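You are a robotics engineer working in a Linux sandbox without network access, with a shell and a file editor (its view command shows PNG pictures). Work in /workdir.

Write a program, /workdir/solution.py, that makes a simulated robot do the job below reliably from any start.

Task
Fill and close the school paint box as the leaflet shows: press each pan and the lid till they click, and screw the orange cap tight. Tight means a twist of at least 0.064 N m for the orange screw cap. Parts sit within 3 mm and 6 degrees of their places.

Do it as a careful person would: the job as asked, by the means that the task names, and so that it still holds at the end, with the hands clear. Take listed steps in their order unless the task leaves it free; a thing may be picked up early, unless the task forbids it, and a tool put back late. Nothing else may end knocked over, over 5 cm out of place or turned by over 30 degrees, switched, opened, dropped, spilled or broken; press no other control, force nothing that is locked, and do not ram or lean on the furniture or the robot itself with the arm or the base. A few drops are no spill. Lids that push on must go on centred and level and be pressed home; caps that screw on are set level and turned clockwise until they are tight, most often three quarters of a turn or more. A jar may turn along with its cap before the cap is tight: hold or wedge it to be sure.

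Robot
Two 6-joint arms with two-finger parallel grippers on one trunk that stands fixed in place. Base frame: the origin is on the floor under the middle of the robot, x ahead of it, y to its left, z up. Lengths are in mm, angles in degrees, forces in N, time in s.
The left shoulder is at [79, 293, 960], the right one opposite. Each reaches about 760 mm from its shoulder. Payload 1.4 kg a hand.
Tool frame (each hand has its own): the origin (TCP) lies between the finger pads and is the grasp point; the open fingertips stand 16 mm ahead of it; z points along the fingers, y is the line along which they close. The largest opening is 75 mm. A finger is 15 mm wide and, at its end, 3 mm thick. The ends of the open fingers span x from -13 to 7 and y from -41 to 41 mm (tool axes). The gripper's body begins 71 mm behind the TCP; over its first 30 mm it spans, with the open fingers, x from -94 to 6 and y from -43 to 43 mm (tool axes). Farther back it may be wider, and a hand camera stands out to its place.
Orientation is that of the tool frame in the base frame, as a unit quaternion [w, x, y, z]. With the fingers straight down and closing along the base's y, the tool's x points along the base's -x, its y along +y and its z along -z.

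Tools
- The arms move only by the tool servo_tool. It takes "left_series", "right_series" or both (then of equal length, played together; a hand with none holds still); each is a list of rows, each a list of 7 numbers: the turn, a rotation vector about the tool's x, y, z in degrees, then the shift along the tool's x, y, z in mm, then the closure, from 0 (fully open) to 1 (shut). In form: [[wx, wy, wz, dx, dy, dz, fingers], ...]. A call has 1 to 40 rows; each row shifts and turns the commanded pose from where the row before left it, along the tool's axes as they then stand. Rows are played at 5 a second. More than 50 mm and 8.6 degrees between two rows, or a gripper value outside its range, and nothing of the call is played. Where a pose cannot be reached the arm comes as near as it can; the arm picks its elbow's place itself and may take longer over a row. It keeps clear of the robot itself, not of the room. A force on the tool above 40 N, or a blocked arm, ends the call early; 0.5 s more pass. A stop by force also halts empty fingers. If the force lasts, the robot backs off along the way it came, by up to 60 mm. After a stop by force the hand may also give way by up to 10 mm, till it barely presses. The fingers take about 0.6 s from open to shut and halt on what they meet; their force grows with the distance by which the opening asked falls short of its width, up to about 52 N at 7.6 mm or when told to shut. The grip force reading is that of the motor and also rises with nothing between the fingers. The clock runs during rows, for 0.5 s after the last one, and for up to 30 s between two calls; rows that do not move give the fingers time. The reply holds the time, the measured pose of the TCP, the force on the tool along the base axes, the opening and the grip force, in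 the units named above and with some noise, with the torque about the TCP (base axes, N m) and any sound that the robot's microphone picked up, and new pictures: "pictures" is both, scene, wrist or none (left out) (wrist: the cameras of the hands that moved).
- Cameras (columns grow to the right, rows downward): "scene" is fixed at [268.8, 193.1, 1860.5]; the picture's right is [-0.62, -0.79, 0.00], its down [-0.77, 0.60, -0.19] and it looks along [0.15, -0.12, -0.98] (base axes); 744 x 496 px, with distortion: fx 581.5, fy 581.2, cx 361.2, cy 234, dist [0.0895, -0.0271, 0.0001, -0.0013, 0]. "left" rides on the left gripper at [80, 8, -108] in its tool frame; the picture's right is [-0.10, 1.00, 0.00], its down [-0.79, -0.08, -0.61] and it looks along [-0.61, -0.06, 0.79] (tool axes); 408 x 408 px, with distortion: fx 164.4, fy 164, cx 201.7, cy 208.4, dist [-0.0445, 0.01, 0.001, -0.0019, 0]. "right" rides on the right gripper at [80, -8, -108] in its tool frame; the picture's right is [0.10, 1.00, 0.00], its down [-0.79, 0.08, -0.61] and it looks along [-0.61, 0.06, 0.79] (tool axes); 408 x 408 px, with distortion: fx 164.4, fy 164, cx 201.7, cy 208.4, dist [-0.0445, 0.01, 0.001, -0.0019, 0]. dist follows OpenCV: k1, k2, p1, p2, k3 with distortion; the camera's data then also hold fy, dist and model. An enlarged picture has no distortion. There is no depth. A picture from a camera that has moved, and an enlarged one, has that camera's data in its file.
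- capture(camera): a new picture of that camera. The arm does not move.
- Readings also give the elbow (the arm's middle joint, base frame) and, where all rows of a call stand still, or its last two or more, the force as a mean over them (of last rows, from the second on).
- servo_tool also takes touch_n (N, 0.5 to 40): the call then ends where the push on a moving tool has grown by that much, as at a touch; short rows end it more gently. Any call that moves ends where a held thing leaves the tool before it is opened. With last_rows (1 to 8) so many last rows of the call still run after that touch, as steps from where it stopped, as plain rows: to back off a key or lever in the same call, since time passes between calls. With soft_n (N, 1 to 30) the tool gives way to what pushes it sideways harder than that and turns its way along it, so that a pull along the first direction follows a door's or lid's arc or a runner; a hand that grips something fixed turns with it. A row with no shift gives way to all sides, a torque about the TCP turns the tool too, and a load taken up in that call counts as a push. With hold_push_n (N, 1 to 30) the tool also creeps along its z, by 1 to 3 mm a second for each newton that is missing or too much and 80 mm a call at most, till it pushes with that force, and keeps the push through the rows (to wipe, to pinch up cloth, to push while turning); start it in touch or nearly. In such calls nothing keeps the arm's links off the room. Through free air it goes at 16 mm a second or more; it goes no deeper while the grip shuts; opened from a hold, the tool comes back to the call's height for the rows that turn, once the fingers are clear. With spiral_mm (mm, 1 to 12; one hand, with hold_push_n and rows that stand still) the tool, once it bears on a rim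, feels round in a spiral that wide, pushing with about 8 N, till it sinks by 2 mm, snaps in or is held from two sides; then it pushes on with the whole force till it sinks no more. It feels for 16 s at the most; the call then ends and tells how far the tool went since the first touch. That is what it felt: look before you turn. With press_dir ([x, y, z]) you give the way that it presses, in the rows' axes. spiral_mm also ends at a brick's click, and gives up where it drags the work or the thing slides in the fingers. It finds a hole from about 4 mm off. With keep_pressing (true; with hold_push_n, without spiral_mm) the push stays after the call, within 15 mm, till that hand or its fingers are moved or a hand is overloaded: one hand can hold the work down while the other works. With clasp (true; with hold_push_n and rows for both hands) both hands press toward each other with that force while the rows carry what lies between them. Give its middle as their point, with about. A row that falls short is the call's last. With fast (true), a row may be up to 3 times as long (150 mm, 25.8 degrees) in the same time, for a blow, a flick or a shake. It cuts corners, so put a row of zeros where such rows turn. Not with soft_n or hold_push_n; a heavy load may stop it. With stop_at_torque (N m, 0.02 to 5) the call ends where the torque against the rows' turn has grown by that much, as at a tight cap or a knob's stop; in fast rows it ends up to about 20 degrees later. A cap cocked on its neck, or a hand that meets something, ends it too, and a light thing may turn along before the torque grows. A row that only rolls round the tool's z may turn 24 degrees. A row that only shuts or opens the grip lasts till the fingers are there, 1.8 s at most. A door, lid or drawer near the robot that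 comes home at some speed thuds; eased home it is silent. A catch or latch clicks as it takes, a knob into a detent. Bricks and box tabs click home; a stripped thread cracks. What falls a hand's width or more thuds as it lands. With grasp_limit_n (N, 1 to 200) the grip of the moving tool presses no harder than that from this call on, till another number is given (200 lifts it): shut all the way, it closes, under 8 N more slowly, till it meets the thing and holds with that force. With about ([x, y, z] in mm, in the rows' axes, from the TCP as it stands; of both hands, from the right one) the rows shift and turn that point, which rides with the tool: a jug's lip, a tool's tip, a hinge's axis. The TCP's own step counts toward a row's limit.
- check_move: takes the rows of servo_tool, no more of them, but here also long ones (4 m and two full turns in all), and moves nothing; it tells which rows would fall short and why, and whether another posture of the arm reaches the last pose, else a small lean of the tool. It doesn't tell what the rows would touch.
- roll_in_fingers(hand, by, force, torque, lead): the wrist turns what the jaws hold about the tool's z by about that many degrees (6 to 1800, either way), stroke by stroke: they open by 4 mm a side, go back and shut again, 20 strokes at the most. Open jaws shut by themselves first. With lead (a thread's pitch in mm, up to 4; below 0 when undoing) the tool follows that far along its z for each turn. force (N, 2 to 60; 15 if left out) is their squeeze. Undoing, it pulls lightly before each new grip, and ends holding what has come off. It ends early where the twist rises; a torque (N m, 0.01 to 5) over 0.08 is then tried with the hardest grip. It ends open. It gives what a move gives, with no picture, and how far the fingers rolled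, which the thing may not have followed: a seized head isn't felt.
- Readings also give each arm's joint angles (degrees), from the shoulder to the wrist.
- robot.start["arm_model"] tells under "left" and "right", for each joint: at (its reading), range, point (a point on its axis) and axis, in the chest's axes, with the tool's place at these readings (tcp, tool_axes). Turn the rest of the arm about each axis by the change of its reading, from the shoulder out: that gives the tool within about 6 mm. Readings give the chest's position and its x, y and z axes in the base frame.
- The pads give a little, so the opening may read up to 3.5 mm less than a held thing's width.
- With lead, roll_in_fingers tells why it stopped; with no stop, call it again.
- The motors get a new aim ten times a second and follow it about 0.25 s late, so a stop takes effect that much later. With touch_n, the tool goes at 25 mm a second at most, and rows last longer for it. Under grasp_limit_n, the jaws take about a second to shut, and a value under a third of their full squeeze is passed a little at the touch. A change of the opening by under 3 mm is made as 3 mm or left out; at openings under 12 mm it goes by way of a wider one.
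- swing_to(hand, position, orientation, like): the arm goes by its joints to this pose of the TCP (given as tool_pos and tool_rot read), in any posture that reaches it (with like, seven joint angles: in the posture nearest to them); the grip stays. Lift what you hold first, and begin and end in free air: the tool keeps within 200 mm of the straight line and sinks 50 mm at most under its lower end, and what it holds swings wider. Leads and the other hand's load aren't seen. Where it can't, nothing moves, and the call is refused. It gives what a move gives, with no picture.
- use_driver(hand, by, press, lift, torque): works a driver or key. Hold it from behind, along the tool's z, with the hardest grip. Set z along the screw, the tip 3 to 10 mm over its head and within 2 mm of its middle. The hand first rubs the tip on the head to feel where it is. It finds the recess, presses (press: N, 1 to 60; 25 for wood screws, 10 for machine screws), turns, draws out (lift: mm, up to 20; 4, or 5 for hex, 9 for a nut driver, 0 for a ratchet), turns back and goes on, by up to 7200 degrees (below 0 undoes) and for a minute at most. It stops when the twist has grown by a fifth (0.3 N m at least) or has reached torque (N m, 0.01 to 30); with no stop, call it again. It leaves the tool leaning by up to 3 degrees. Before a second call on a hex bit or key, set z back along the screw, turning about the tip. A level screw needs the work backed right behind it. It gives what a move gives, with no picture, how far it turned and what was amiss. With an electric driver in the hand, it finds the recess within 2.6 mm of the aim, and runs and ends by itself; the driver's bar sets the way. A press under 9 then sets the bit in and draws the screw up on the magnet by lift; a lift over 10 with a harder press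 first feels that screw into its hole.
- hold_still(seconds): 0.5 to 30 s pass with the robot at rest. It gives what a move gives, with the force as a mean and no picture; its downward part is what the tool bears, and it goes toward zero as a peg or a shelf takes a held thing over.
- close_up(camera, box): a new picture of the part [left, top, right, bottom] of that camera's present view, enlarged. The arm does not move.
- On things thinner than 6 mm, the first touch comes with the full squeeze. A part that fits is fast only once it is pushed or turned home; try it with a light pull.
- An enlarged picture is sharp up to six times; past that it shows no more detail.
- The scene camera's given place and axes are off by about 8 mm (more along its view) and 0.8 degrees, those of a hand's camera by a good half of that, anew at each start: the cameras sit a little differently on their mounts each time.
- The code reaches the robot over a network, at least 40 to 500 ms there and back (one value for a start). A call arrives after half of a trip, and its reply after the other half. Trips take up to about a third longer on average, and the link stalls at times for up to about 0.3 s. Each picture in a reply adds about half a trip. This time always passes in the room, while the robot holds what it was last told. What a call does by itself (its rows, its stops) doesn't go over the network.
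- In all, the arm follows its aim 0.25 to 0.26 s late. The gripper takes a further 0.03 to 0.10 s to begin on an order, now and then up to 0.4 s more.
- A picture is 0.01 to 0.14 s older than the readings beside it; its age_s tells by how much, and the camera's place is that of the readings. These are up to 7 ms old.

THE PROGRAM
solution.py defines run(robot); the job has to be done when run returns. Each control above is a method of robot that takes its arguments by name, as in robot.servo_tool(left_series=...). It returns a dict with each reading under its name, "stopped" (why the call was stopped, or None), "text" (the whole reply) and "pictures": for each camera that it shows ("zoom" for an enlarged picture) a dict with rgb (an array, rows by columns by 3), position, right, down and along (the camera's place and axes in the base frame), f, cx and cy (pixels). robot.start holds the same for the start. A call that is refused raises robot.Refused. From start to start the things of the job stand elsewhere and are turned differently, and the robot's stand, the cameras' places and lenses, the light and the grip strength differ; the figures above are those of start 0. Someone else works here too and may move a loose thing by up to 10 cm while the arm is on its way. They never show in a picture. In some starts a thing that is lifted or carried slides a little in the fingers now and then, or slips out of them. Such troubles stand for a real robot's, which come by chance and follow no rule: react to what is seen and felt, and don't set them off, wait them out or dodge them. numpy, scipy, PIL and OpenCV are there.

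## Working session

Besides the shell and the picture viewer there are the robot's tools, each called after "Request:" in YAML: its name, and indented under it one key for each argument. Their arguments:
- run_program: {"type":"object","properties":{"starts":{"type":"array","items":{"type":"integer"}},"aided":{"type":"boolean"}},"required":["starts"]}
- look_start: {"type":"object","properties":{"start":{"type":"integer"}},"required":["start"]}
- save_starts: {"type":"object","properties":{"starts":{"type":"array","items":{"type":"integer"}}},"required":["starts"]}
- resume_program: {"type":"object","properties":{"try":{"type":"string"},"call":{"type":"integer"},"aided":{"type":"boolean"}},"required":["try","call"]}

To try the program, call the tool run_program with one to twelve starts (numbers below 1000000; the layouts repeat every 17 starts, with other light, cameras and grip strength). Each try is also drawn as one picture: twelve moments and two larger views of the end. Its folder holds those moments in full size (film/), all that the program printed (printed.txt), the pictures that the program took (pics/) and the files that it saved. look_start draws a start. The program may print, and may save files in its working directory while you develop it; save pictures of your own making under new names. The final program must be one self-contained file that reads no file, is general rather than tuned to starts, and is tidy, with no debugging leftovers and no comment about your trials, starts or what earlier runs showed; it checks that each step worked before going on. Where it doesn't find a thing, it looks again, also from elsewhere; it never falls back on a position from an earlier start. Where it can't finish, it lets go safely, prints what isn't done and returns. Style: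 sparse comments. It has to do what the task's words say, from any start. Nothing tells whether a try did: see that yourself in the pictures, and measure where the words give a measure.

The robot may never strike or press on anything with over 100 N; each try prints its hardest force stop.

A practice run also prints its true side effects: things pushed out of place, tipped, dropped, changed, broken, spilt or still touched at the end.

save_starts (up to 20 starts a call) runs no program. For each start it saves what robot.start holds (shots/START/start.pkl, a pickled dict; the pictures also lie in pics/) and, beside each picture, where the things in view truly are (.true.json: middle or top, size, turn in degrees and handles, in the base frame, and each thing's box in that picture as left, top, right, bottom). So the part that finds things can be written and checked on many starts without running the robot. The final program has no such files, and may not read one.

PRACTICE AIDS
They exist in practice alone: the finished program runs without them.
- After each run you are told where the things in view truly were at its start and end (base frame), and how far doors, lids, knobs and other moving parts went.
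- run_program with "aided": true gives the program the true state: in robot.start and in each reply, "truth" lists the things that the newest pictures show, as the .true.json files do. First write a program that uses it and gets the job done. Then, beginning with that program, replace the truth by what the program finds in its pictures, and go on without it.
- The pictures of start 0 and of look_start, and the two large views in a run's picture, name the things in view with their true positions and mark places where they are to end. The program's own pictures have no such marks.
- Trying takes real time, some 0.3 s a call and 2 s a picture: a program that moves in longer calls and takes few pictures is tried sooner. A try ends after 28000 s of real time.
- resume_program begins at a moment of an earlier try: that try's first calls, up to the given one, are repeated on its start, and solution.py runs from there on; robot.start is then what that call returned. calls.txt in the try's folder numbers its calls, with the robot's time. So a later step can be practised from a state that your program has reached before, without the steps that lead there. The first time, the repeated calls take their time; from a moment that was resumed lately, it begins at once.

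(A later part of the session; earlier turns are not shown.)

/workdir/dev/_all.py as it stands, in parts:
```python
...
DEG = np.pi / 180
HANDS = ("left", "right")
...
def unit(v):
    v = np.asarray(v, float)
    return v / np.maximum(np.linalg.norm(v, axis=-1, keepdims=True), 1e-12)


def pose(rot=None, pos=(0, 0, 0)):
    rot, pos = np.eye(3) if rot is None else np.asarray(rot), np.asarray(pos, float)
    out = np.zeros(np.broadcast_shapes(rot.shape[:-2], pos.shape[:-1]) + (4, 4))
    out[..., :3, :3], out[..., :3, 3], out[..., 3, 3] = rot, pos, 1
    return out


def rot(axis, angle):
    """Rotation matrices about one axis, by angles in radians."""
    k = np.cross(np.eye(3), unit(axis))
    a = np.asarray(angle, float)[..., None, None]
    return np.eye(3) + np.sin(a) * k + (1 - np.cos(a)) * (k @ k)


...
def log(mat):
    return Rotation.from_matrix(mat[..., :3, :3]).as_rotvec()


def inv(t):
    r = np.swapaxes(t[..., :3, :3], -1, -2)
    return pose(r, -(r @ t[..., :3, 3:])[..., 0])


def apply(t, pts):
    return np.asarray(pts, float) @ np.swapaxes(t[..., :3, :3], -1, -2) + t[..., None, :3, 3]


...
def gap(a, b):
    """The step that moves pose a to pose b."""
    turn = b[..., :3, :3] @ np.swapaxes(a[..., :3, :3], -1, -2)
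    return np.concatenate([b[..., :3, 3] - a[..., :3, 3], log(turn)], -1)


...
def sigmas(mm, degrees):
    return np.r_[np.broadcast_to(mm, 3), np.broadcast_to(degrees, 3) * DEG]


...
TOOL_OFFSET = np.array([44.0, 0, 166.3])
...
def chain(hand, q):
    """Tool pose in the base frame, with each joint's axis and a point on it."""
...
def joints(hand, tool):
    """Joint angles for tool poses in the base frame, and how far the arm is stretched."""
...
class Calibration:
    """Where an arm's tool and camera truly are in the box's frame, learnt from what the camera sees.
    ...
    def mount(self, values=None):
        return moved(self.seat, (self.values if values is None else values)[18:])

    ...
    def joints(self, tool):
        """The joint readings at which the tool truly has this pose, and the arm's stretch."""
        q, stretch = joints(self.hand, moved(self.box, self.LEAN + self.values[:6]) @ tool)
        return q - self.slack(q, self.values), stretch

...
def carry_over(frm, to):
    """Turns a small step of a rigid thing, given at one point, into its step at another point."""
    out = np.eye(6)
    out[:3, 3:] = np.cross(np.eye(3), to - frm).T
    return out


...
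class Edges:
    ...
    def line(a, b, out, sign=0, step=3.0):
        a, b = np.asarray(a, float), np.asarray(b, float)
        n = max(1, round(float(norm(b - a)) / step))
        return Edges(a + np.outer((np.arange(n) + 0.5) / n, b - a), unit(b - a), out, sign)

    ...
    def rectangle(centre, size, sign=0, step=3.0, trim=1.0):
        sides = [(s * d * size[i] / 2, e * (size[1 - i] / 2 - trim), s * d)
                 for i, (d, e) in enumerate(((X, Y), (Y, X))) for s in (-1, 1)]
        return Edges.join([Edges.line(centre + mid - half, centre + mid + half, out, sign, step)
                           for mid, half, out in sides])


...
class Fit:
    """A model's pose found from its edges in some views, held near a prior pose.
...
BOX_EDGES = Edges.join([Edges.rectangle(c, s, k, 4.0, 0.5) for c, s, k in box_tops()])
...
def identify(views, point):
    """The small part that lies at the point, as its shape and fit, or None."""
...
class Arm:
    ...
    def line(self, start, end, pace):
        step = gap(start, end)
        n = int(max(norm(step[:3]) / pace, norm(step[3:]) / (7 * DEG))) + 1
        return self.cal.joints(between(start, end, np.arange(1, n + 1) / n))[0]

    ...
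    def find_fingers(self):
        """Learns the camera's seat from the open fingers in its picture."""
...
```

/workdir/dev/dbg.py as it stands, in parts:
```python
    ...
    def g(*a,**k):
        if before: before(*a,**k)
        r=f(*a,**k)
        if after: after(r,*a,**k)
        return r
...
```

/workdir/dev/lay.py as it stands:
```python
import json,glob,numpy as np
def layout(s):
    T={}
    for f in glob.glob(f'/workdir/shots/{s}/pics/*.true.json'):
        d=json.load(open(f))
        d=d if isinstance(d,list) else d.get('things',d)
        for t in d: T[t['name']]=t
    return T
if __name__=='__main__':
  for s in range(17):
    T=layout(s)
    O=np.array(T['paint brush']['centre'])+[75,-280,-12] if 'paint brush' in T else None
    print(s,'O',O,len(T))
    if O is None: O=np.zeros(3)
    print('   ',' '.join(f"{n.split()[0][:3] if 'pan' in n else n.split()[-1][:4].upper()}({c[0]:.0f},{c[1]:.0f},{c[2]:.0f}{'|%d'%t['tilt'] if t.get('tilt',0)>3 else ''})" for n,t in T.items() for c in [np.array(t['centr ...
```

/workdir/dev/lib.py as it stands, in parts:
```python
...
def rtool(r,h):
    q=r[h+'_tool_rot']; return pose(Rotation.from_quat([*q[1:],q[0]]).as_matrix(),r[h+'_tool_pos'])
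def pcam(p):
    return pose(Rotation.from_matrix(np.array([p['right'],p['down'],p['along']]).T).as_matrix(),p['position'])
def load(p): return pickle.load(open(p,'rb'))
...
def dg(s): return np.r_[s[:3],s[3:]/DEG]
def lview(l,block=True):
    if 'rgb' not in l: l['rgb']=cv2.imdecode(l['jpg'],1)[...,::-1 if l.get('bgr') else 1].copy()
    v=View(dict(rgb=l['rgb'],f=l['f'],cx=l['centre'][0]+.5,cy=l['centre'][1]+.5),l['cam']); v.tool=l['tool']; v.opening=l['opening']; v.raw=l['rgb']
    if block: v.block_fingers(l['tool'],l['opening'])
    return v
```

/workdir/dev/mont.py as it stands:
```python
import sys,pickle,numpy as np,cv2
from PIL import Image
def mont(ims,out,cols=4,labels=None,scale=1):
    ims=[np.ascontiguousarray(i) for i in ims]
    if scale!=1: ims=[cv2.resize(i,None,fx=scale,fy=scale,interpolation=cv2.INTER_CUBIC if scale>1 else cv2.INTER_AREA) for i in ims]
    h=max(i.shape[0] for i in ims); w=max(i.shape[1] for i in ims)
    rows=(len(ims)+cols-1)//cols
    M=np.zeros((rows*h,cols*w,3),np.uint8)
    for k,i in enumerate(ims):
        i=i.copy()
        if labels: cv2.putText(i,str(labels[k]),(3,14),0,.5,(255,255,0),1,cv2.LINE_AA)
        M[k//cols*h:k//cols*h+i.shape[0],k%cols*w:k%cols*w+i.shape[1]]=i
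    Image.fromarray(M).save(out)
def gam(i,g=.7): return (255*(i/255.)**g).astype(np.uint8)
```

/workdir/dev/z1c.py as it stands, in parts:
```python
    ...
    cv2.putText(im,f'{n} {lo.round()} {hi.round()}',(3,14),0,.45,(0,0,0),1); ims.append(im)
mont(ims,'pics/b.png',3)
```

```bash
cd /workdir && cat > dev/z3.py <<'E'
from lib import *
from lay import layout
# collect all box sightings with the mount from the fingers
out=[]
for f in sorted(glob.glob('runs/02[012]*/log.pkl')):
    L=load(f); s=int(f.split('start')[1].split('/')[0]); O=np.array(layout(s%17)['paint brush']['centre'])+[75.5,-280,-12]; st=load(f'shots/{s}/start.pkl')
    for hand in HANDS:
        seat=inv(rtool(st,hand))@pcam(st['pictures'][hand])
        class A(Arm):
            def __init__(s): s.hand=hand; s.cal=Calibration(hand,pose(None,O),seat)
        a=A(); l=[l for l in L if l['hand']==hand][0]; v=lview(l); a.look=lambda *x:v; a.q=l['q']; a.find_fingers(); S=[]
        for i,l in enumerate(L):
            if l['hand']==hand and l.get('ok') and l.get('learn',1) and 'fcam' in l and (not S or abs(S[-1][0]-l['q']).max()>2*DEG):
                sh=carry_over(l['cam'][:3,3],np.zeros(3)); S.append((l['q'],l['fcam'],sh.T@l['info']@sh if 'info' in l else None,i))
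        out.append((f[5:-8],hand,O,seat,a.cal.mount(),S,a.cal.seat_info,a.cal.seat_sum))
pickle.dump(out,open('dev/cal2.pkl','wb')); print([(o[0],o[1][0],len(o[5])) for o in out])
E
python dev/z3.py; cat > dev/z4.py <<'E'
from lib import *
D=load('dev/cal2.pkl'); ims=[]
for name,hand,O,seat,mount,S,*_ in D:
    if len(S)<5: continue
    q=np.array([s[0] for s in S]); T=pose(rot(Y,.6*DEG),O)@np.array([s[1] for s in S])@inv(mount); dq=(joints(hand,T)[0]-q)/DEG
    tool,axes,points=chain(hand,q); lever=(np.cross(apply(tool,[[-40.,0,-100]])-points,-Z)*axes).sum(-1)
    im=np.full((200,200,3),255,'u1'); cv2.line(im,(100,0),(100,200),(200,200,200)); 
    for l,d in zip(lever,dq):
        p=d[1:4].sum()-np.median(dq[:,1:4].sum(1)); s=d[4]-np.median(dq[:,4])
        cv2.circle(im,(int(100+l[3]*.6),int(100-p*20)),2,(255,0,0),-1); cv2.circle(im,(int(100+l[4]*.6),int(100-s*20)),2,(0,0,255),-1)
    cv2.putText(im,name+hand[0],(3,12),0,.4,(0,0,0),1); cv2.rectangle(im,(0,0),(199,199),(0,0,0)); ims.append(im)
    if name=='022_start2' and hand=='left': print(np.c_[lever.round(),dq])
mont(ims,'pics/b.png',7)
E
python dev/z4.py
```

```text
[('020_start0', 'l', 0), ('020_start0', 'r', 0), ('020_start1', 'l', 0), ('020_start1', 'r', 0), ('020_start10', 'l', 0), ('020_start10', 'r', 0), ('020_start11', 'l', 0), ('020_start11', 'r', 0), ('020_start12', 'l', 0), ('020_start12', 'r', 0), ('020_start2', 'l', 0), ('020_start2', 'r', 0), ('020_start3', 'l', 0), ('020_start3', 'r', 0), ('020_start4', 'l', 0), ('020_start4', 'r', 0), ('020_start7', 'l', 0), ('020_start7', 'r', 0), ('021_start15', 'l', 29), ('021_start15', 'r', 25), ('021_start5', 'l', 47), ('021_start5', 'r', 12), ('022_start15', 'l', 13), ('022_start15', 'r', 13), ('022_start16', 'l', 16), ('022_start16', 'r', 7), ('022_start2',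 'l', 7), ('022_start2', 'r', 10), ('022_start4', 'l', 12), ('022_start4', 'r', 14), ('022_start9', 'l', 13), ('022_start9', 'r', 11)]
[[  0.   497.   266.    14.    28.    -0.    -0.6   -9.59  13.37 -12.64   1.17  -4.  ]
 [  0.   424.   279.    27.    10.     0.    -1.11  -4.57   5.56  -5.92   1.34  -4.03]
 [  0.   527.   289.    37.    30.     0.    -0.81  -9.04  13.29 -12.09   1.72  -3.91]
 [  0.   360.   223.   -22.    28.    -0.     1.01  -4.59   5.65  -6.35   0.75  -1.85]
 [  0.   415.   251.    14.    35.    -0.     0.89  -4.85   6.75  -7.09   0.64  -2.2 ]
 [  0.   373.   231.   -13.    30.    -0.    -0.1   -5.43   6.88  -7.34   0.85  -3.55]
 [  0.   424.   263.    10.    35.    -0.     0.26  -5.8    7.92  -7.64   0.94  -2.85]]
```

View /workdir/pics/b.png

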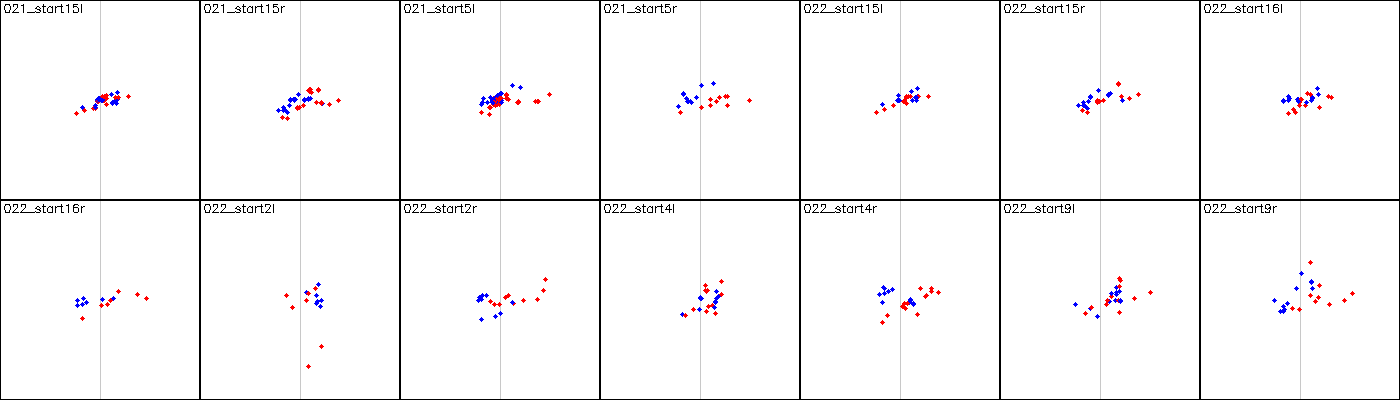

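```bash
cd /workdir && cat > dev/z5.py <<'E'
from lib import *
D=[d for d in load('dev/cal2.pkl') if d[0]=='022_start2' and d[1]=='left'][0]; name,hand,O,seat,mount,S,*_=D
L=load('runs/022_start2/log.pkl'); rng=np.random.default_rng(0)
def show(i,q,cam):
    true=pose(rot(Y,.6*DEG),O)@cam@inv(mount); read=chain(hand,q)[0]; g=dg(gap(read,true)); a=rot(Z,-q[0])
    print(i,(q/DEG).round(),'shift(r,t,z)',(a@g[:3]).round(1),'turn',(a@g[3:]).round(1),'centre',(a@(apply(true,[-TOOL_OFFSET])[0]-apply(read,[-TOOL_OFFSET])[0])).round(1))
for q,cam,_,i in S: show(i,q,cam)
for i in (5,8):
    v=lview(L[i]); best=None
    for k in range(60):
        st=pose(None,rng.normal(0,(15,15,8))); f=Fit(lambda *_:BOX_EDGES,[v],st,sigmas(15,4),(8,6,4,2,1,1))
        if best is None or f.share>best.share: best=f
    print(round(best.share,2),end=' '); show(i,L[i]['q'],inv(best.pose)@v.cam)
for i,p in ((84,(-66,-214.1,7.5)),(94,(-104.3,-138.8,7.5)),(115,(-116.3,-94.4,7.5))):
    v=lview(L[i]); r=identify([v],np.array(p)+(0,-10,-8)); T=r[1].pose; print(i,(L[i]['q']/DEG).round(),round(r[1].share,2),T[:3,3]-p,T[:3,2],unit(T[:3,3]-v.eye))
E
python dev/z5.py; sed -n 5,22p runs/022_start2/calls.txt | tr '\n' ';'
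```

```text
4 [ -13.   61.   40.   74.  -22. -105.] shift(r,t,z) [10.3 -2.1 26. ] turn [ 0.5 -7.4  3.3] centre [-12.8  -5.2  22.2]
6 [-19.  33.  70.  64. -11.  27.] shift(r,t,z) [ 1.3 -7.3  8.4] turn [ 0.2 -4.2  3.1] centre [-11.9  -8.2   8.2]
7 [-21.  64.  38.  60. -31.  52.] shift(r,t,z) [ 7.3 -4.8 23.7] turn [ 0.4 -5.8  3. ] centre [-11.9  -7.4  20.9]
16 [ 19.  31.  86.  72. -22. -82.] shift(r,t,z) [2.8 8.  1.6] turn [ 1.  -4.6  2.6] centre [-12.9   6.6   5. ]
18 [  23.   38.   85.   51.  -28. -111.] shift(r,t,z) [0.3 9.  7.9] turn [ 0.4 -4.1  2.9] centre [-14.5   6.4   6.2]
20 [ -4.  32.  85.  68. -23. -91.] shift(r,t,z) [0.7 1.4 3.7] turn [ 1.  -4.5  3.1] centre [-15.8  -0.7   5.9]
22 [  11.   38.   68.   70.  -29. -108.] shift(r,t,z) [-0.6  4.8  7.7] turn [ 0.6 -4.2  2.9] centre [-15.4   1.9   6.8]
0.96 5 [-31.  64.  42.  53.  24. -37.] shift(r,t,z) [ -0.5 -10.4  10. ] turn [-0.8 -6.3  2.9] centre [-16.1  -9.7   7. ]
0.43 8 [-30.  35.  97.  20.   7.  -9.] shift(r,t,z) [-14.4 -19.7   7.5] turn [ 2.  -5.9  6.2] centre [-29.3 -30.7   1.8]
5 6.4 s servo_tool;6 6.5 s close_up;7 9.7 s servo_tool;8 9.8 s close_up;9 10.0 s close_up;10 12.1 s servo_tool;11 12.1 s close_up;12 15.9 s servo_tool;13 15.9 s close_up;14 18.9 s servo_tool;15 19.0 s close_up;16 21.4 s servo_tool;17 21.4 s close_up;18 24.4 s servo_tool;19 24.5 s close_up;20 28.8 s servo_tool;21 33.2 s servo_tool;22 33.3 s close_up;Traceback (most recent call last):
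  File "/workdir/dev/z5.py", line 15, in <module>
    v=lview(L[i]); r=identify([v],np.array(p)+(0,-10,-8)); T=r[1].pose; print(i,(L[i]['q']/DEG).round(),round(r[1].share,2),T[:3,3]-p,T[:3,2],unit(T[:3,3]-v.eye))
                                                             ~^^^
TypeError: 'NoneType' object is not subscriptable
```

```bash
cd /workdir && wc -l src/*.py && cat src/00_head.py src/10_geom.py src/15_calib.py src/20_view.py src/25_hand.py src/30_box.py
```

```text
   28 src/00_head.py
  127 src/10_geom.py
   84 src/15_calib.py
  170 src/20_view.py
   40 src/25_hand.py
   57 src/30_box.py
   57 src/35_terrain.py
  209 src/40_shapes.py
  131 src/45_search.py
  147 src/46_spot.py
  231 src/50_arm.py
   97 src/55_grasp.py
   16 src/57_steps.py
   89 src/58_plan.py
  228 src/60_bench.py
  230 src/70_job.py
 1941 total
"""Fill and close the school paint box.

All work is done in the box's frame: the origin lies under the middle of the box on the
board, x points away from the robot, y to its left. Poses are 4 x 4 matrices, in mm.
"""
import collections
import copy
import functools
import itertools

import cv2
import numpy as np
from scipy import ndimage
from scipy.optimize import linear_sum_assignment
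from scipy.spatial.transform import Rotation

X, Y, Z = np.eye(3)
DEG = np.pi / 180
HANDS = ("left", "right")
SIDE = {"left": 1, "right": -1}


class Failure(Exception):
    """The job cannot be carried on."""


class Setback(Exception):
    """A step went wrong, but can be tried again."""


# ---------------------------------------------------------------- geometry

def unit(v):
    v = np.asarray(v, float)
    return v / np.maximum(np.linalg.norm(v, axis=-1, keepdims=True), 1e-12)


def pose(rot=None, pos=(0, 0, 0)):
    rot, pos = np.eye(3) if rot is None else np.asarray(rot), np.asarray(pos, float)
    out = np.zeros(np.broadcast_shapes(rot.shape[:-2], pos.shape[:-1]) + (4, 4))
    out[..., :3, :3], out[..., :3, 3], out[..., 3, 3] = rot, pos, 1
    return out


def rot(axis, angle):
    """Rotation matrices about one axis, by angles in radians."""
    k = np.cross(np.eye(3), unit(axis))
    a = np.asarray(angle, float)[..., None, None]
    return np.eye(3) + np.sin(a) * k + (1 - np.cos(a)) * (k @ k)


def exp(vec):
    return cv2.Rodrigues(np.asarray(vec, float))[0]


def log(mat):
    return Rotation.from_matrix(mat[..., :3, :3]).as_rotvec()


def inv(t):
    r = np.swapaxes(t[..., :3, :3], -1, -2)
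    return pose(r, -(r @ t[..., :3, 3:])[..., 0])


def apply(t, pts):
    return np.asarray(pts, float) @ np.swapaxes(t[..., :3, :3], -1, -2) + t[..., None, :3, 3]


def moved(t, step):
    """The pose shifted by step[:3] and turned about its own origin by step[3:], in outer axes."""
    step = np.r_[step, np.zeros(6 - len(step))]
    return pose(exp(step[3:]) @ t[:3, :3], t[:3, 3] + step[:3])


def raised(t, height):
    return moved(t, height * Z)


def gap(a, b):
    """The step that moves pose a to pose b."""
    turn = b[..., :3, :3] @ np.swapaxes(a[..., :3, :3], -1, -2)
    return np.concatenate([b[..., :3, 3] - a[..., :3, 3], log(turn)], -1)


def norm(v):
    return np.linalg.norm(v, axis=-1)


def sigmas(mm, degrees):
    return np.r_[np.broadcast_to(mm, 3), np.broadcast_to(degrees, 3) * DEG]


def corners(lo, hi):
    return np.array(list(itertools.product(*zip(lo, hi))), float)


# ---------------------------------------------------------------- arm kinematics

DOWN = np.diag([-1.0, 1.0, -1.0])
UPPER_ARM, FOREARM, ELBOW_BEND, WRIST = 264.0, np.hypot(245, 60), np.arctan2(60, 245), 74.0
TOOL_OFFSET = np.array([44.0, 0, 166.3])


def arm_root(hand):
    return np.array([60.0, 300.0 * SIDE[hand], 960.0])


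def facing(yaw, tilt):
    """Fingers down, then leaned forward by tilt and turned by yaw (degrees)."""
    return rot(Z, np.multiply(yaw, DEG)) @ rot(Y, np.multiply(tilt, -DEG)) @ DOWN


def chain(hand, q):
    """Tool pose in the base frame, with each joint's axis and a point on it."""
    q = np.moveaxis(np.asarray(q, float), -1, 0)
    spin = rot(Z, q[0])
    out, across = spin[..., 0], spin[..., 1]

    def link(length, from_up):
        return length * (np.sin(from_up)[..., None] * out + np.cos(from_up)[..., None] * Z)

    shoulder = arm_root(hand) + 20 * out
    elbow = shoulder + link(UPPER_ARM, q[1])
    wrist = elbow + link(FOREARM, q[1] + q[2] - ELBOW_BEND)
    centre = wrist + link(WRIST, q[1] + q[2] + q[3])
    pitched = spin @ rot(Y, q[1] + q[2] + q[3] - np.pi)
    turn = pitched @ rot(X, q[4]) @ DOWN @ rot(Z, q[5])
    axes = np.stack([Z + 0 * out, across, across, across, pitched[..., 0], turn[..., 2]], -2)
    points = np.stack([shoulder - 20 * out, shoulder, elbow, wrist, centre, centre], -2)
    return pose(turn, centre + turn @ TOOL_OFFSET), axes, points


def jacobian(hand, q):
    tool, axes, points = chain(hand, q)
    lever = np.cross(axes, tool[..., None, :3, 3] - points)
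    return np.swapaxes(np.concatenate([lever, axes], -1), -1, -2)


def joints(hand, tool):
    """Joint angles for tool poses in the base frame, and how far the arm is stretched."""
    turn = tool[..., :3, :3]
    w = tool[..., :3, 3] - turn @ TOOL_OFFSET - arm_root(hand)
    spin = np.arctan2(w[..., 1], w[..., 0])
    local = rot(Z, -spin) @ turn
    pitch = np.arctan2(local[..., 0, 2], -local[..., 2, 2])
    sway = np.arcsin(np.clip(local[..., 1, 2], -1, 1))
    ahead = np.cos(pitch)[..., None] * local[..., 0, :] + np.sin(pitch)[..., None] * local[..., 2, :]
    roll = np.arctan2(ahead[..., 1], -ahead[..., 0])
    r = np.hypot(w[..., 0], w[..., 1]) - 20 - WRIST * np.sin(pitch)
    h = w[..., 2] + WRIST * np.cos(pitch)
    stretch = np.hypot(r, h)
    bend = np.arccos(np.clip((stretch ** 2 - UPPER_ARM ** 2 - FOREARM ** 2) / (2 * UPPER_ARM * FOREARM), -1, 1))
    lift = np.arctan2(r, h) - np.arctan2(FOREARM * np.sin(bend), UPPER_ARM + FOREARM * np.cos(bend))
    elbow = bend + ELBOW_BEND
    return np.stack([spin, lift, elbow, np.pi - lift - elbow - pitch, sway, roll], -1), stretch


# ---------------------------------------------------------------- self-calibration

class Calibration:
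    """Where an arm's tool and camera truly are in the box's frame, learnt from what the camera sees.

    The unknowns are the box's pose, the joints' offsets, their sag and the camera's seat.
    """

    SPREAD = np.r_[sigmas((30, 30, 15), (0.3, 0.3, 2)), np.multiply((0.4, 0.5, 0.5, 3, 3, 3), DEG),
                   np.multiply((0, 0.05, 0.05, 0.1, 0.1, 0), DEG / 100) + 1e-9, sigmas(4, 0.6)]
    DROOP = np.multiply((0, -0.75, 0.5, 0, 0, 0), DEG)
    SAG = np.multiply((0, 0.17, -0.1, 0.52, 0.61, 0), DEG / 100)
    LEAN = np.multiply((0, 0, 0, 0, 0.6, 0), DEG)
    PLAY = sigmas(0.8, 0.13)

    def __init__(self, hand, box, seat):
        self.hand, self.box, self.seat = hand, box, seat
        self.values, self.spread = np.zeros(24), np.diag(self.SPREAD ** 2)
        self.sightings, self.seat_info = [], np.zeros((6, 6))
        self.seat_sum = np.zeros(6)

    def slack(self, q, values):
        tool, axes, points = chain(self.hand, q)
        weight = apply(tool, [[-40.0, 0, -100]])
        lever = (np.cross(weight - points, -Z) * axes).sum(-1)
        return self.DROOP + values[6:12] + (self.SAG + values[12:18]) * lever

    def tool(self, q, values=None):
        values = self.values if values is None else values
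        return inv(moved(self.box, self.LEAN + values[:6])) @ chain(self.hand, q + self.slack(q, values))[0]

    def mount(self, values=None):
        return moved(self.seat, (self.values if values is None else values)[18:])

    def camera(self, q, values=None):
        return self.tool(q, values) @ self.mount(values)

    def joints(self, tool):
        """The joint readings at which the tool truly has this pose, and the arm's stretch."""
        q, stretch = joints(self.hand, moved(self.box, self.LEAN + self.values[:6]) @ tool)
        return q - self.slack(q, self.values), stretch

    def slopes(self, q):
        here = self.camera(q)
        return np.stack([gap(here, self.camera(q, self.values + 1e-5 * e)) / 1e-5 for e in np.eye(24)], -1)

    def doubt(self, q):
        """Covariance of the camera's pose at these joint readings."""
        slopes = self.slopes(q)
        return slopes @ self.spread @ slopes.T + np.diag(self.PLAY ** 2)

    def add_camera(self, q, camera, info):
        self.sightings.append((q, camera, np.linalg.solve(np.eye(6) + info * self.PLAY ** 2, info)))
        self.solve()

    def add_mount(self, mount, info):
        self.seat_info = self.seat_info + info
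        self.seat_sum = self.seat_sum + info @ gap(self.seat, mount)
        self.solve()

    def solve(self):
        for _ in range(2 if len(self.sightings) < 8 else 1):
            info, pull = np.diag(self.SPREAD ** -2.0), -self.values / self.SPREAD ** 2
            info[18:, 18:] += self.seat_info
            pull[18:] += self.seat_sum - self.seat_info @ self.values[18:]
            if self.sightings:
                q, seen, trust = map(np.array, zip(*self.sightings))
                slopes, miss = self.slopes(q), gap(self.camera(q), seen)
                if len(q) > 4:
                    trust = trust / (1 + np.einsum("ni,nij,nj->n", miss, trust, miss) / 30)[:, None, None]
                info += np.einsum("nia,nij,njb->ab", slopes, trust, slopes, optimize=True)
                pull += np.einsum("nia,nij,nj->a", slopes, trust, miss)
            scale = np.outer(self.SPREAD, self.SPREAD)
            self.spread = np.linalg.inv(info * scale) * scale
            self.values = self.values + self.spread @ pull


def carry_over(frm, to):
    """Turns a small step of a rigid thing, given at one point, into its step at another point."""
    out = np.eye(6)
    out[:3, 3:] = np.cross(np.eye(3), to - frm).T
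    return out


# ---------------------------------------------------------------- pictures and edge fitting

class View:
    """An undistorted picture, the pose of its camera in a frame, and what is known to block the sight."""

    def __init__(self, pic, cam):
        self.rgb = cv2.GaussianBlur(pic["rgb"].astype(np.float32), (0, 0), 0.8)
        self.f, self.centre = pic["f"], np.array([pic["cx"], pic["cy"]]) - 0.5
        self.cam, self.frame = cam, np.eye(4)
        self.clear = np.zeros(self.rgb.shape[:2], np.float32)
        self.clear[2:-2, 2:-2] = 1
        self.grain = max(0.4, 1.1 * float(np.median(abs(self.rgb[2::3, ::3] - self.rgb[:-2:3, ::3]))))

    def unblocked(self):
        twin = copy.copy(self)
        twin.clear = np.pad(np.ones_like(self.clear)[2:-2, 2:-2], 2)
        return twin

    @property
    def eye(self):
        return self.cam[:3, 3]

    def pixels(self, pts):
        local = (np.asarray(pts, float) - self.eye) @ self.cam[:3, :3]
        depth = np.maximum(local[..., 2], 1.0)
        return local[..., :2] / depth[..., None] * self.f + self.centre, depth

    def rays(self, uv):
        flat = (np.asarray(uv, float) - self.centre) / self.f
        return unit(np.concatenate([flat, np.ones_like(flat[..., :1])], -1) @ self.cam[:3, :3].T)

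    def on_plane(self, uv, height):
        rays = self.rays(uv)
        return self.eye + rays * (height - self.eye[2]) / rays[..., 2:]

    @staticmethod
    def sample(image, uv):
        grid = np.clip(uv, -9, 9999).astype(np.float32).reshape(len(uv), -1, 2)
        return cv2.remap(image, grid, None, cv2.INTER_LINEAR).reshape(uv.shape[:-1] + image.shape[2:])

    def block(self, pts, margin):
        """Marks the convex hull of the points as hiding what lies behind it."""
        uv, depth = self.pixels(pts)
        hull = cv2.convexHull(np.clip(uv, -5000, 5000).round().astype(np.int32))
        cv2.fillConvexPoly(self.clear, hull, 0)
        cv2.polylines(self.clear, [hull], True, 0, int(min(2 * margin * self.f / depth.mean(), 60)) + 1)

    def block_fingers(self, tool, opening, margin=1.0):
        for finger in apply(tool, finger_sections(opening)):
            for a, b in zip(finger, finger[1:]):
                self.block(np.r_[a, b], margin)
        self.block(apply(tool, corners((-100, -50, -120), (8, 50, -55))), margin)


class Edges:
    """Points on a model's edges, each with the edge's direction and the side that faces outward.

    sign tells what the inner side looks like: 1 brighter, -1 darker, 2 bluer, 0 just different.
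    blur is how far (mm) the step may lie from the point.
    """

    TINTS = np.array([[0, 0, 0], [1, 1, 1], [-4.5, 0.9, 3.3], [-1, -1, -1]]) / 3
    FIELDS = ("points", "along", "out", "sign", "blur")

    def __init__(self, points, along, out, sign=0, blur=0.12):
        self.points = np.asarray(points, float).reshape(-1, 3)
        self.along, self.out = (np.broadcast_to(v, self.points.shape) for v in (along, out))
        self.sign, self.blur = (np.broadcast_to(v, len(self.points)) for v in (sign, blur))

    def __len__(self):
        return len(self.points)

    def __getitem__(self, keep):
        return Edges(*(getattr(self, k)[keep] for k in self.FIELDS))

    def placed(self, t):
        return Edges(apply(t, self.points), self.along @ t[:3, :3].T, self.out @ t[:3, :3].T, self.sign, self.blur)

    @staticmethod
    def join(parts):
        return Edges(*(np.concatenate([getattr(p, k) for p in parts]) for k in Edges.FIELDS))

    @staticmethod
    def line(a, b, out, sign=0, step=3.0):
        a, b = np.asarray(a, float), np.asarray(b, float)
        n = max(1, round(float(norm(b - a)) / step))
        return Edges(a + np.outer((np.arange(n) + 0.5) / n, b - a), unit(b - a), out, sign)

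    @staticmethod
    def rectangle(centre, size, sign=0, step=3.0, trim=1.0):
        sides = [(s * d * size[i] / 2, e * (size[1 - i] / 2 - trim), s * d)
                 for i, (d, e) in enumerate(((X, Y), (Y, X))) for s in (-1, 1)]
        return Edges.join([Edges.line(centre + mid - half, centre + mid + half, out, sign, step)
                           for mid, half, out in sides])


def find_steps(view, edges, reach):
    """Looks across each edge for the best step in the picture, within reach (mm).

    Returns the edges in sight, their normals in the picture, the steps' pixels and their strength.
    """
    uv, depth = view.pixels(edges.points)
    keep = (view.sample(view.clear, uv) > 0.99) & (depth > 20) if len(edges) else np.zeros(0, bool)
    edges, uv, depth = edges[keep], uv[keep], depth[keep]
    if not len(edges):
        return edges, uv, uv, depth
    run = view.pixels(edges.points + 0.1 * edges.along)[0] - uv
    normal = unit(run) @ [[0, 1], [-1, 0]]
    normal *= np.sign(((view.pixels(edges.points + 0.1 * edges.out)[0] - uv) * normal).sum(1))[:, None]
    pitch = np.maximum(reach * view.f / depth, 2.5) / 12
    spots = uv[:, None] + (pitch[:, None] * np.arange(-12, 13))[..., None] * normal[:, None]
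    half = np.maximum(pitch, 1.0)[:, None, None] * normal[:, None]
    slope = sum(view.sample(view.rgb, spots + k * run[:, None] - half) -
                view.sample(view.rgb, spots + k * run[:, None] + half) for k in (-7, 0, 7)) / 3
    sign = edges.sign.astype(int)[:, None]
    strength = np.where(sign == 0, norm(slope) / 1.5, (slope * Edges.TINTS[sign]).sum(-1))
    strength *= np.minimum(view.sample(view.clear, spots - 2 * half), view.sample(view.clear, spots + 2 * half)) > 0.99
    peak = (strength[:, 1:-1] >= strength[:, :-2]) & (strength[:, 1:-1] > strength[:, 2:])
    best = np.argmax(peak * strength[:, 1:-1] * np.exp(-np.linspace(-1, 1, 23) ** 2), 1) + 1
    rows = np.arange(len(best))
    a, b, c = (strength[rows, best + k] for k in (-1, 0, 1))
    offset = best - 12 + np.clip(0.5 * (c - a) / np.maximum(2 * b - a - c, 1e-6), -0.5, 0.5)
    return edges, normal, uv + (offset * pitch)[:, None] * normal, np.maximum(b, 0) * peak[rows, best - 1]


class Fit:
    """A model's pose found from its edges in some views, held near a prior pose.

    model(view, pose) gives the edges in sight, in the model's own frame. Each view may be off
    sideways by about slack. info is the pictures' information matrix, support the number of edge
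    points that were found where the pose puts them, and share their part of all points in sight.
    """

    def __init__(self, model, views, start, spread, reaches, prior=None, slack=1e-3, shifts=None):
        self.pose, self.shifts = start, np.zeros((len(views), 2)) if shifts is None else shifts
        prior = start if prior is None else prior
        hold = np.eye(6 + self.shifts.size) / slack ** 2
        hold[:6, :6] = np.diag(spread ** -2.0) if np.ndim(spread) == 1 else np.linalg.inv(spread)
        for reach in reaches:
            found = [find_steps(v, model(v, self.pose).placed(self.seen_by(v, k)), reach) for k, v in enumerate(views)]
            local = [apply(inv(self.seen_by(v, k)), found[k][0].points) for k, v in enumerate(views)]
            trust = np.concatenate([f[3] ** 2 / (f[3] ** 2 + (3.5 * v.grain) ** 2) for f, v in zip(found, views)])
            for tolerance in (0.6 * reach, 0.3 * reach):
                parts = [self.linearise(v, k, local[k], found[k]) for k, v in enumerate(views)]
                miss, slopes, noise = (np.concatenate(x) for x in zip(*parts))
                weight = trust / (1 + (miss / np.maximum(tolerance, noise)) ** 2) ** 2 / noise ** 2 / 8
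                info = slopes.T * weight @ slopes
                pull = slopes.T @ (weight * miss) + hold @ np.r_[gap(self.pose, prior), -self.shifts.ravel()]
                step = np.linalg.solve(info + hold, pull)
                self.pose, self.shifts = moved(self.pose, step[:6]), self.shifts + step[6:].reshape(-1, 2)
        self.info, self.spread = info[:6, :6], np.linalg.inv(info + hold)[:6, :6]
        self.support = float((trust / (1 + ((miss - slopes @ step) / (2 * noise)) ** 4)).sum())
        self.count = len(trust)
        self.share, self.merit = self.support / max(self.count, 1), self.support - 0.4 * self.count

    def seen_by(self, view, k):
        return pose(self.pose[:3, :3], self.pose[:3, 3] + view.cam[:3, :2] @ self.shifts[k])

    def linearise(self, view, k, local, found):
        edges, normal, target, _ = found
        place = self.seen_by(view, k)
        points = apply(place, local)
        uv, depth = view.pixels(points)
        push = np.c_[normal, -((uv - view.centre) * normal).sum(1) / view.f] @ view.cam[:3, :3].T
        slopes = np.c_[push, np.cross(points - place[:3, 3], push), np.zeros((len(uv), self.shifts.size))]
        slopes[:, 6 + 2 * k:8 + 2 * k] = normal
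        scale = depth / view.f
        return ((target - uv) * normal).sum(1) * scale, slopes, np.hypot(edges.blur, 0.5 * scale)


# ---------------------------------------------------------------- the gripper's shape

OPEN, TIP = 75.0, 16.0
# Cross-sections of a finger in tool axes: z, least x, greatest x, thickness.
FINGER = np.array([[16, -4.3, 5, 3.3], [9, -11.1, 5.5, 4.3], [2, -17.1, 6, 5.1], [-8, -23.8, 6.7, 6.3],
                   [-22, -32.2, 7.5, 9], [-35, -60, 8, 14], [-57, -96, 8, 21]])


def finger_sections(opening):
    """Corner points of both fingers: side, section, corner, xyz."""
    return np.array([[corners((x0, side * opening / 2, z), (x1, side * (opening / 2 + thick), z))[::2]
                      for z, x0, x1, thick in FINGER] for side in (-1, 1)])


def finger_outline(opening):
    """The open fingers' outline as their own camera sees it."""
    lines = []
    for side, finger in zip((-1, 1), finger_sections(opening)):
        back, front = finger[:5, 0], finger[:4, 3]
        lines += [Edges.line(a, b, Z - X, -1, 2.5) for a, b in zip(back, back[1:])]
        lines += [Edges.line(a, b, side * Y, -1, 1.5) for a, b in zip(front, front[1:])]
        lines += [Edges.line(finger[0, 2], finger[0, 0], Z, -1, 1.8), Edges.line(finger[0, 2], finger[0, 3], Z, -1, 1)]
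    return Edges.join(lines)


def hand_points(opening):
    """Points all over the side of the hand that comes near things: fingers, body, camera and wrist."""
    sections = finger_sections(opening)
    levels = np.r_[16:2:-3.5, 2:-22:-6, -22:-58:-11.6]
    shares = np.interp(-levels, -FINGER[:, 0], np.arange(len(FINGER)))
    low, part = np.minimum(shares.astype(int), len(FINGER) - 2), shares[:, None, None]
    rings = sections[:, low] * (1 - part + low[:, None, None]) + sections[:, low + 1] * (part - low[:, None, None])
    flanks = (rings[:, :, :2] + rings[:, :, 2:]) / 2
    body = list(itertools.product((-96, -70, -44, -18, 8), (-46, -28, -9, 9, 28, 46), (-66,)))
    body += list(itertools.product((-96, -44, 8), (-46, 46), (-105, -165)))
    camera = list(itertools.product((30, 55, 78, 101), (-20, -7, 7, 20), (-99,)))
    camera += list(itertools.product((101,), (-20, 0, 20), (-124,)))
    return np.r_[rings.reshape(-1, 3), flanks.reshape(-1, 3), body, camera]


# ---------------------------------------------------------------- the box

PAN_ROWS, PAN_COLUMNS = (42.0, -14.0), 96.0 - 28 * np.arange(6)
PAN_SLOT = (33.0, 23.0)
FRAMES = {"well": ((39.0, -88.0, 13.1), (35.2, 35.2)),
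          "dabber": ((-9.0, -88.0, 10.0), (28.0, 38.0)),
          "eraser": ((-51.0, -88.0, 9.0), (20.0, 42.0))}
BRUSH_LINE = -53.0
POSTS = [((BRUSH_LINE, y, 20.0), (16.0, 3.0)) for y in (107.5, -51.5)] + \
        [((BRUSH_LINE + side * 6.5, y, 19.0), (3.0, 6.0)) for y in (58.0, -2.0) for side in (-1, 1)]


def box_tops():
    """The top faces of the white frames, as (centre, size, 1 for a face or -1 for a hole in it)."""
    tops = [((x, 26.0, 10.0), (39.0, 173.0), 1) for x in PAN_ROWS]
    tops += [((x, y, 10.0), PAN_SLOT, -1) for x in PAN_ROWS for y in PAN_COLUMNS]
    for centre, size in FRAMES.values():
        tops += [(centre, np.add(size, 4), 1), (centre, size, -1)]
    return [(np.array(c), np.array(s), k) for c, s, k in tops + [(c, s, 1) for c, s in POSTS]]


BOX_EDGES = Edges.join([Edges.rectangle(c, s, k, 4.0, 0.5) for c, s, k in box_tops()])
BOX_HALF = np.array([75.0, 120.0])


def grid(low, high, height, cell):
    xs, ys = np.meshgrid(np.arange(low[0], high[0], cell), np.arange(low[1], high[1], cell), indexing="ij")
    return np.stack([xs, ys, np.full(xs.shape, height)], -1)


def top_view(view, points):
    """The picture's colours at a grid of points, and where these are in sight."""
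    uv, depth = view.pixels(points)
    return view.sample(view.rgb, uv), (view.sample(view.clear, uv) > 0.99) & (depth > 20)


def box_guesses(view, reach, cell):
    """Likely poses of the box within reach of where it is thought to be, by its blue and white pattern."""
    half = BOX_HALF + 15
    rgb, seen = top_view(view, grid(-half - reach, half + reach, 9, cell))
    if not seen.any():
        return []
    blue = np.clip((rgb[..., 2] - rgb[..., 0]) / (rgb[..., 2] + rgb[..., 0] + 8), 0, 0.5)
    blue = cv2.GaussianBlur(((blue - blue[seen].mean()) * seen).astype(np.float32), (0, 0), 1)
    guesses = []
    for yaw, scale in itertools.product(np.arange(-9, 10, 3) * DEG, (0.93, 1, 1.07)):
        spots = (grid(-half, half, 0, cell) @ rot(Z, yaw))[..., :2] / scale
        pattern = (abs(spots) < BOX_HALF).all(-1).astype(np.float32)
        for centre, size, kind in box_tops():
            pattern[(abs(spots - centre[:2]) < size / 2 + kind).all(-1)] = kind < 0
        pattern = cv2.GaussianBlur(pattern, (0, 0), 2 / cell) - 0.6 * cv2.GaussianBlur(pattern, (0, 0), 12 / cell)
        match = cv2.matchTemplate(blue, (pattern - pattern.mean()) / pattern.std(), cv2.TM_CCORR)
        spot = np.r_[np.multiply(np.unravel_index(match.argmax(), match.shape), cell) - reach, 0]
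        guesses.append((match.max(), pose(rot(Z, yaw), view.eye + (spot - view.eye) / scale)))
    return [guess for _, guess in sorted(guesses, key=lambda g: -g[0])[:5]]
```

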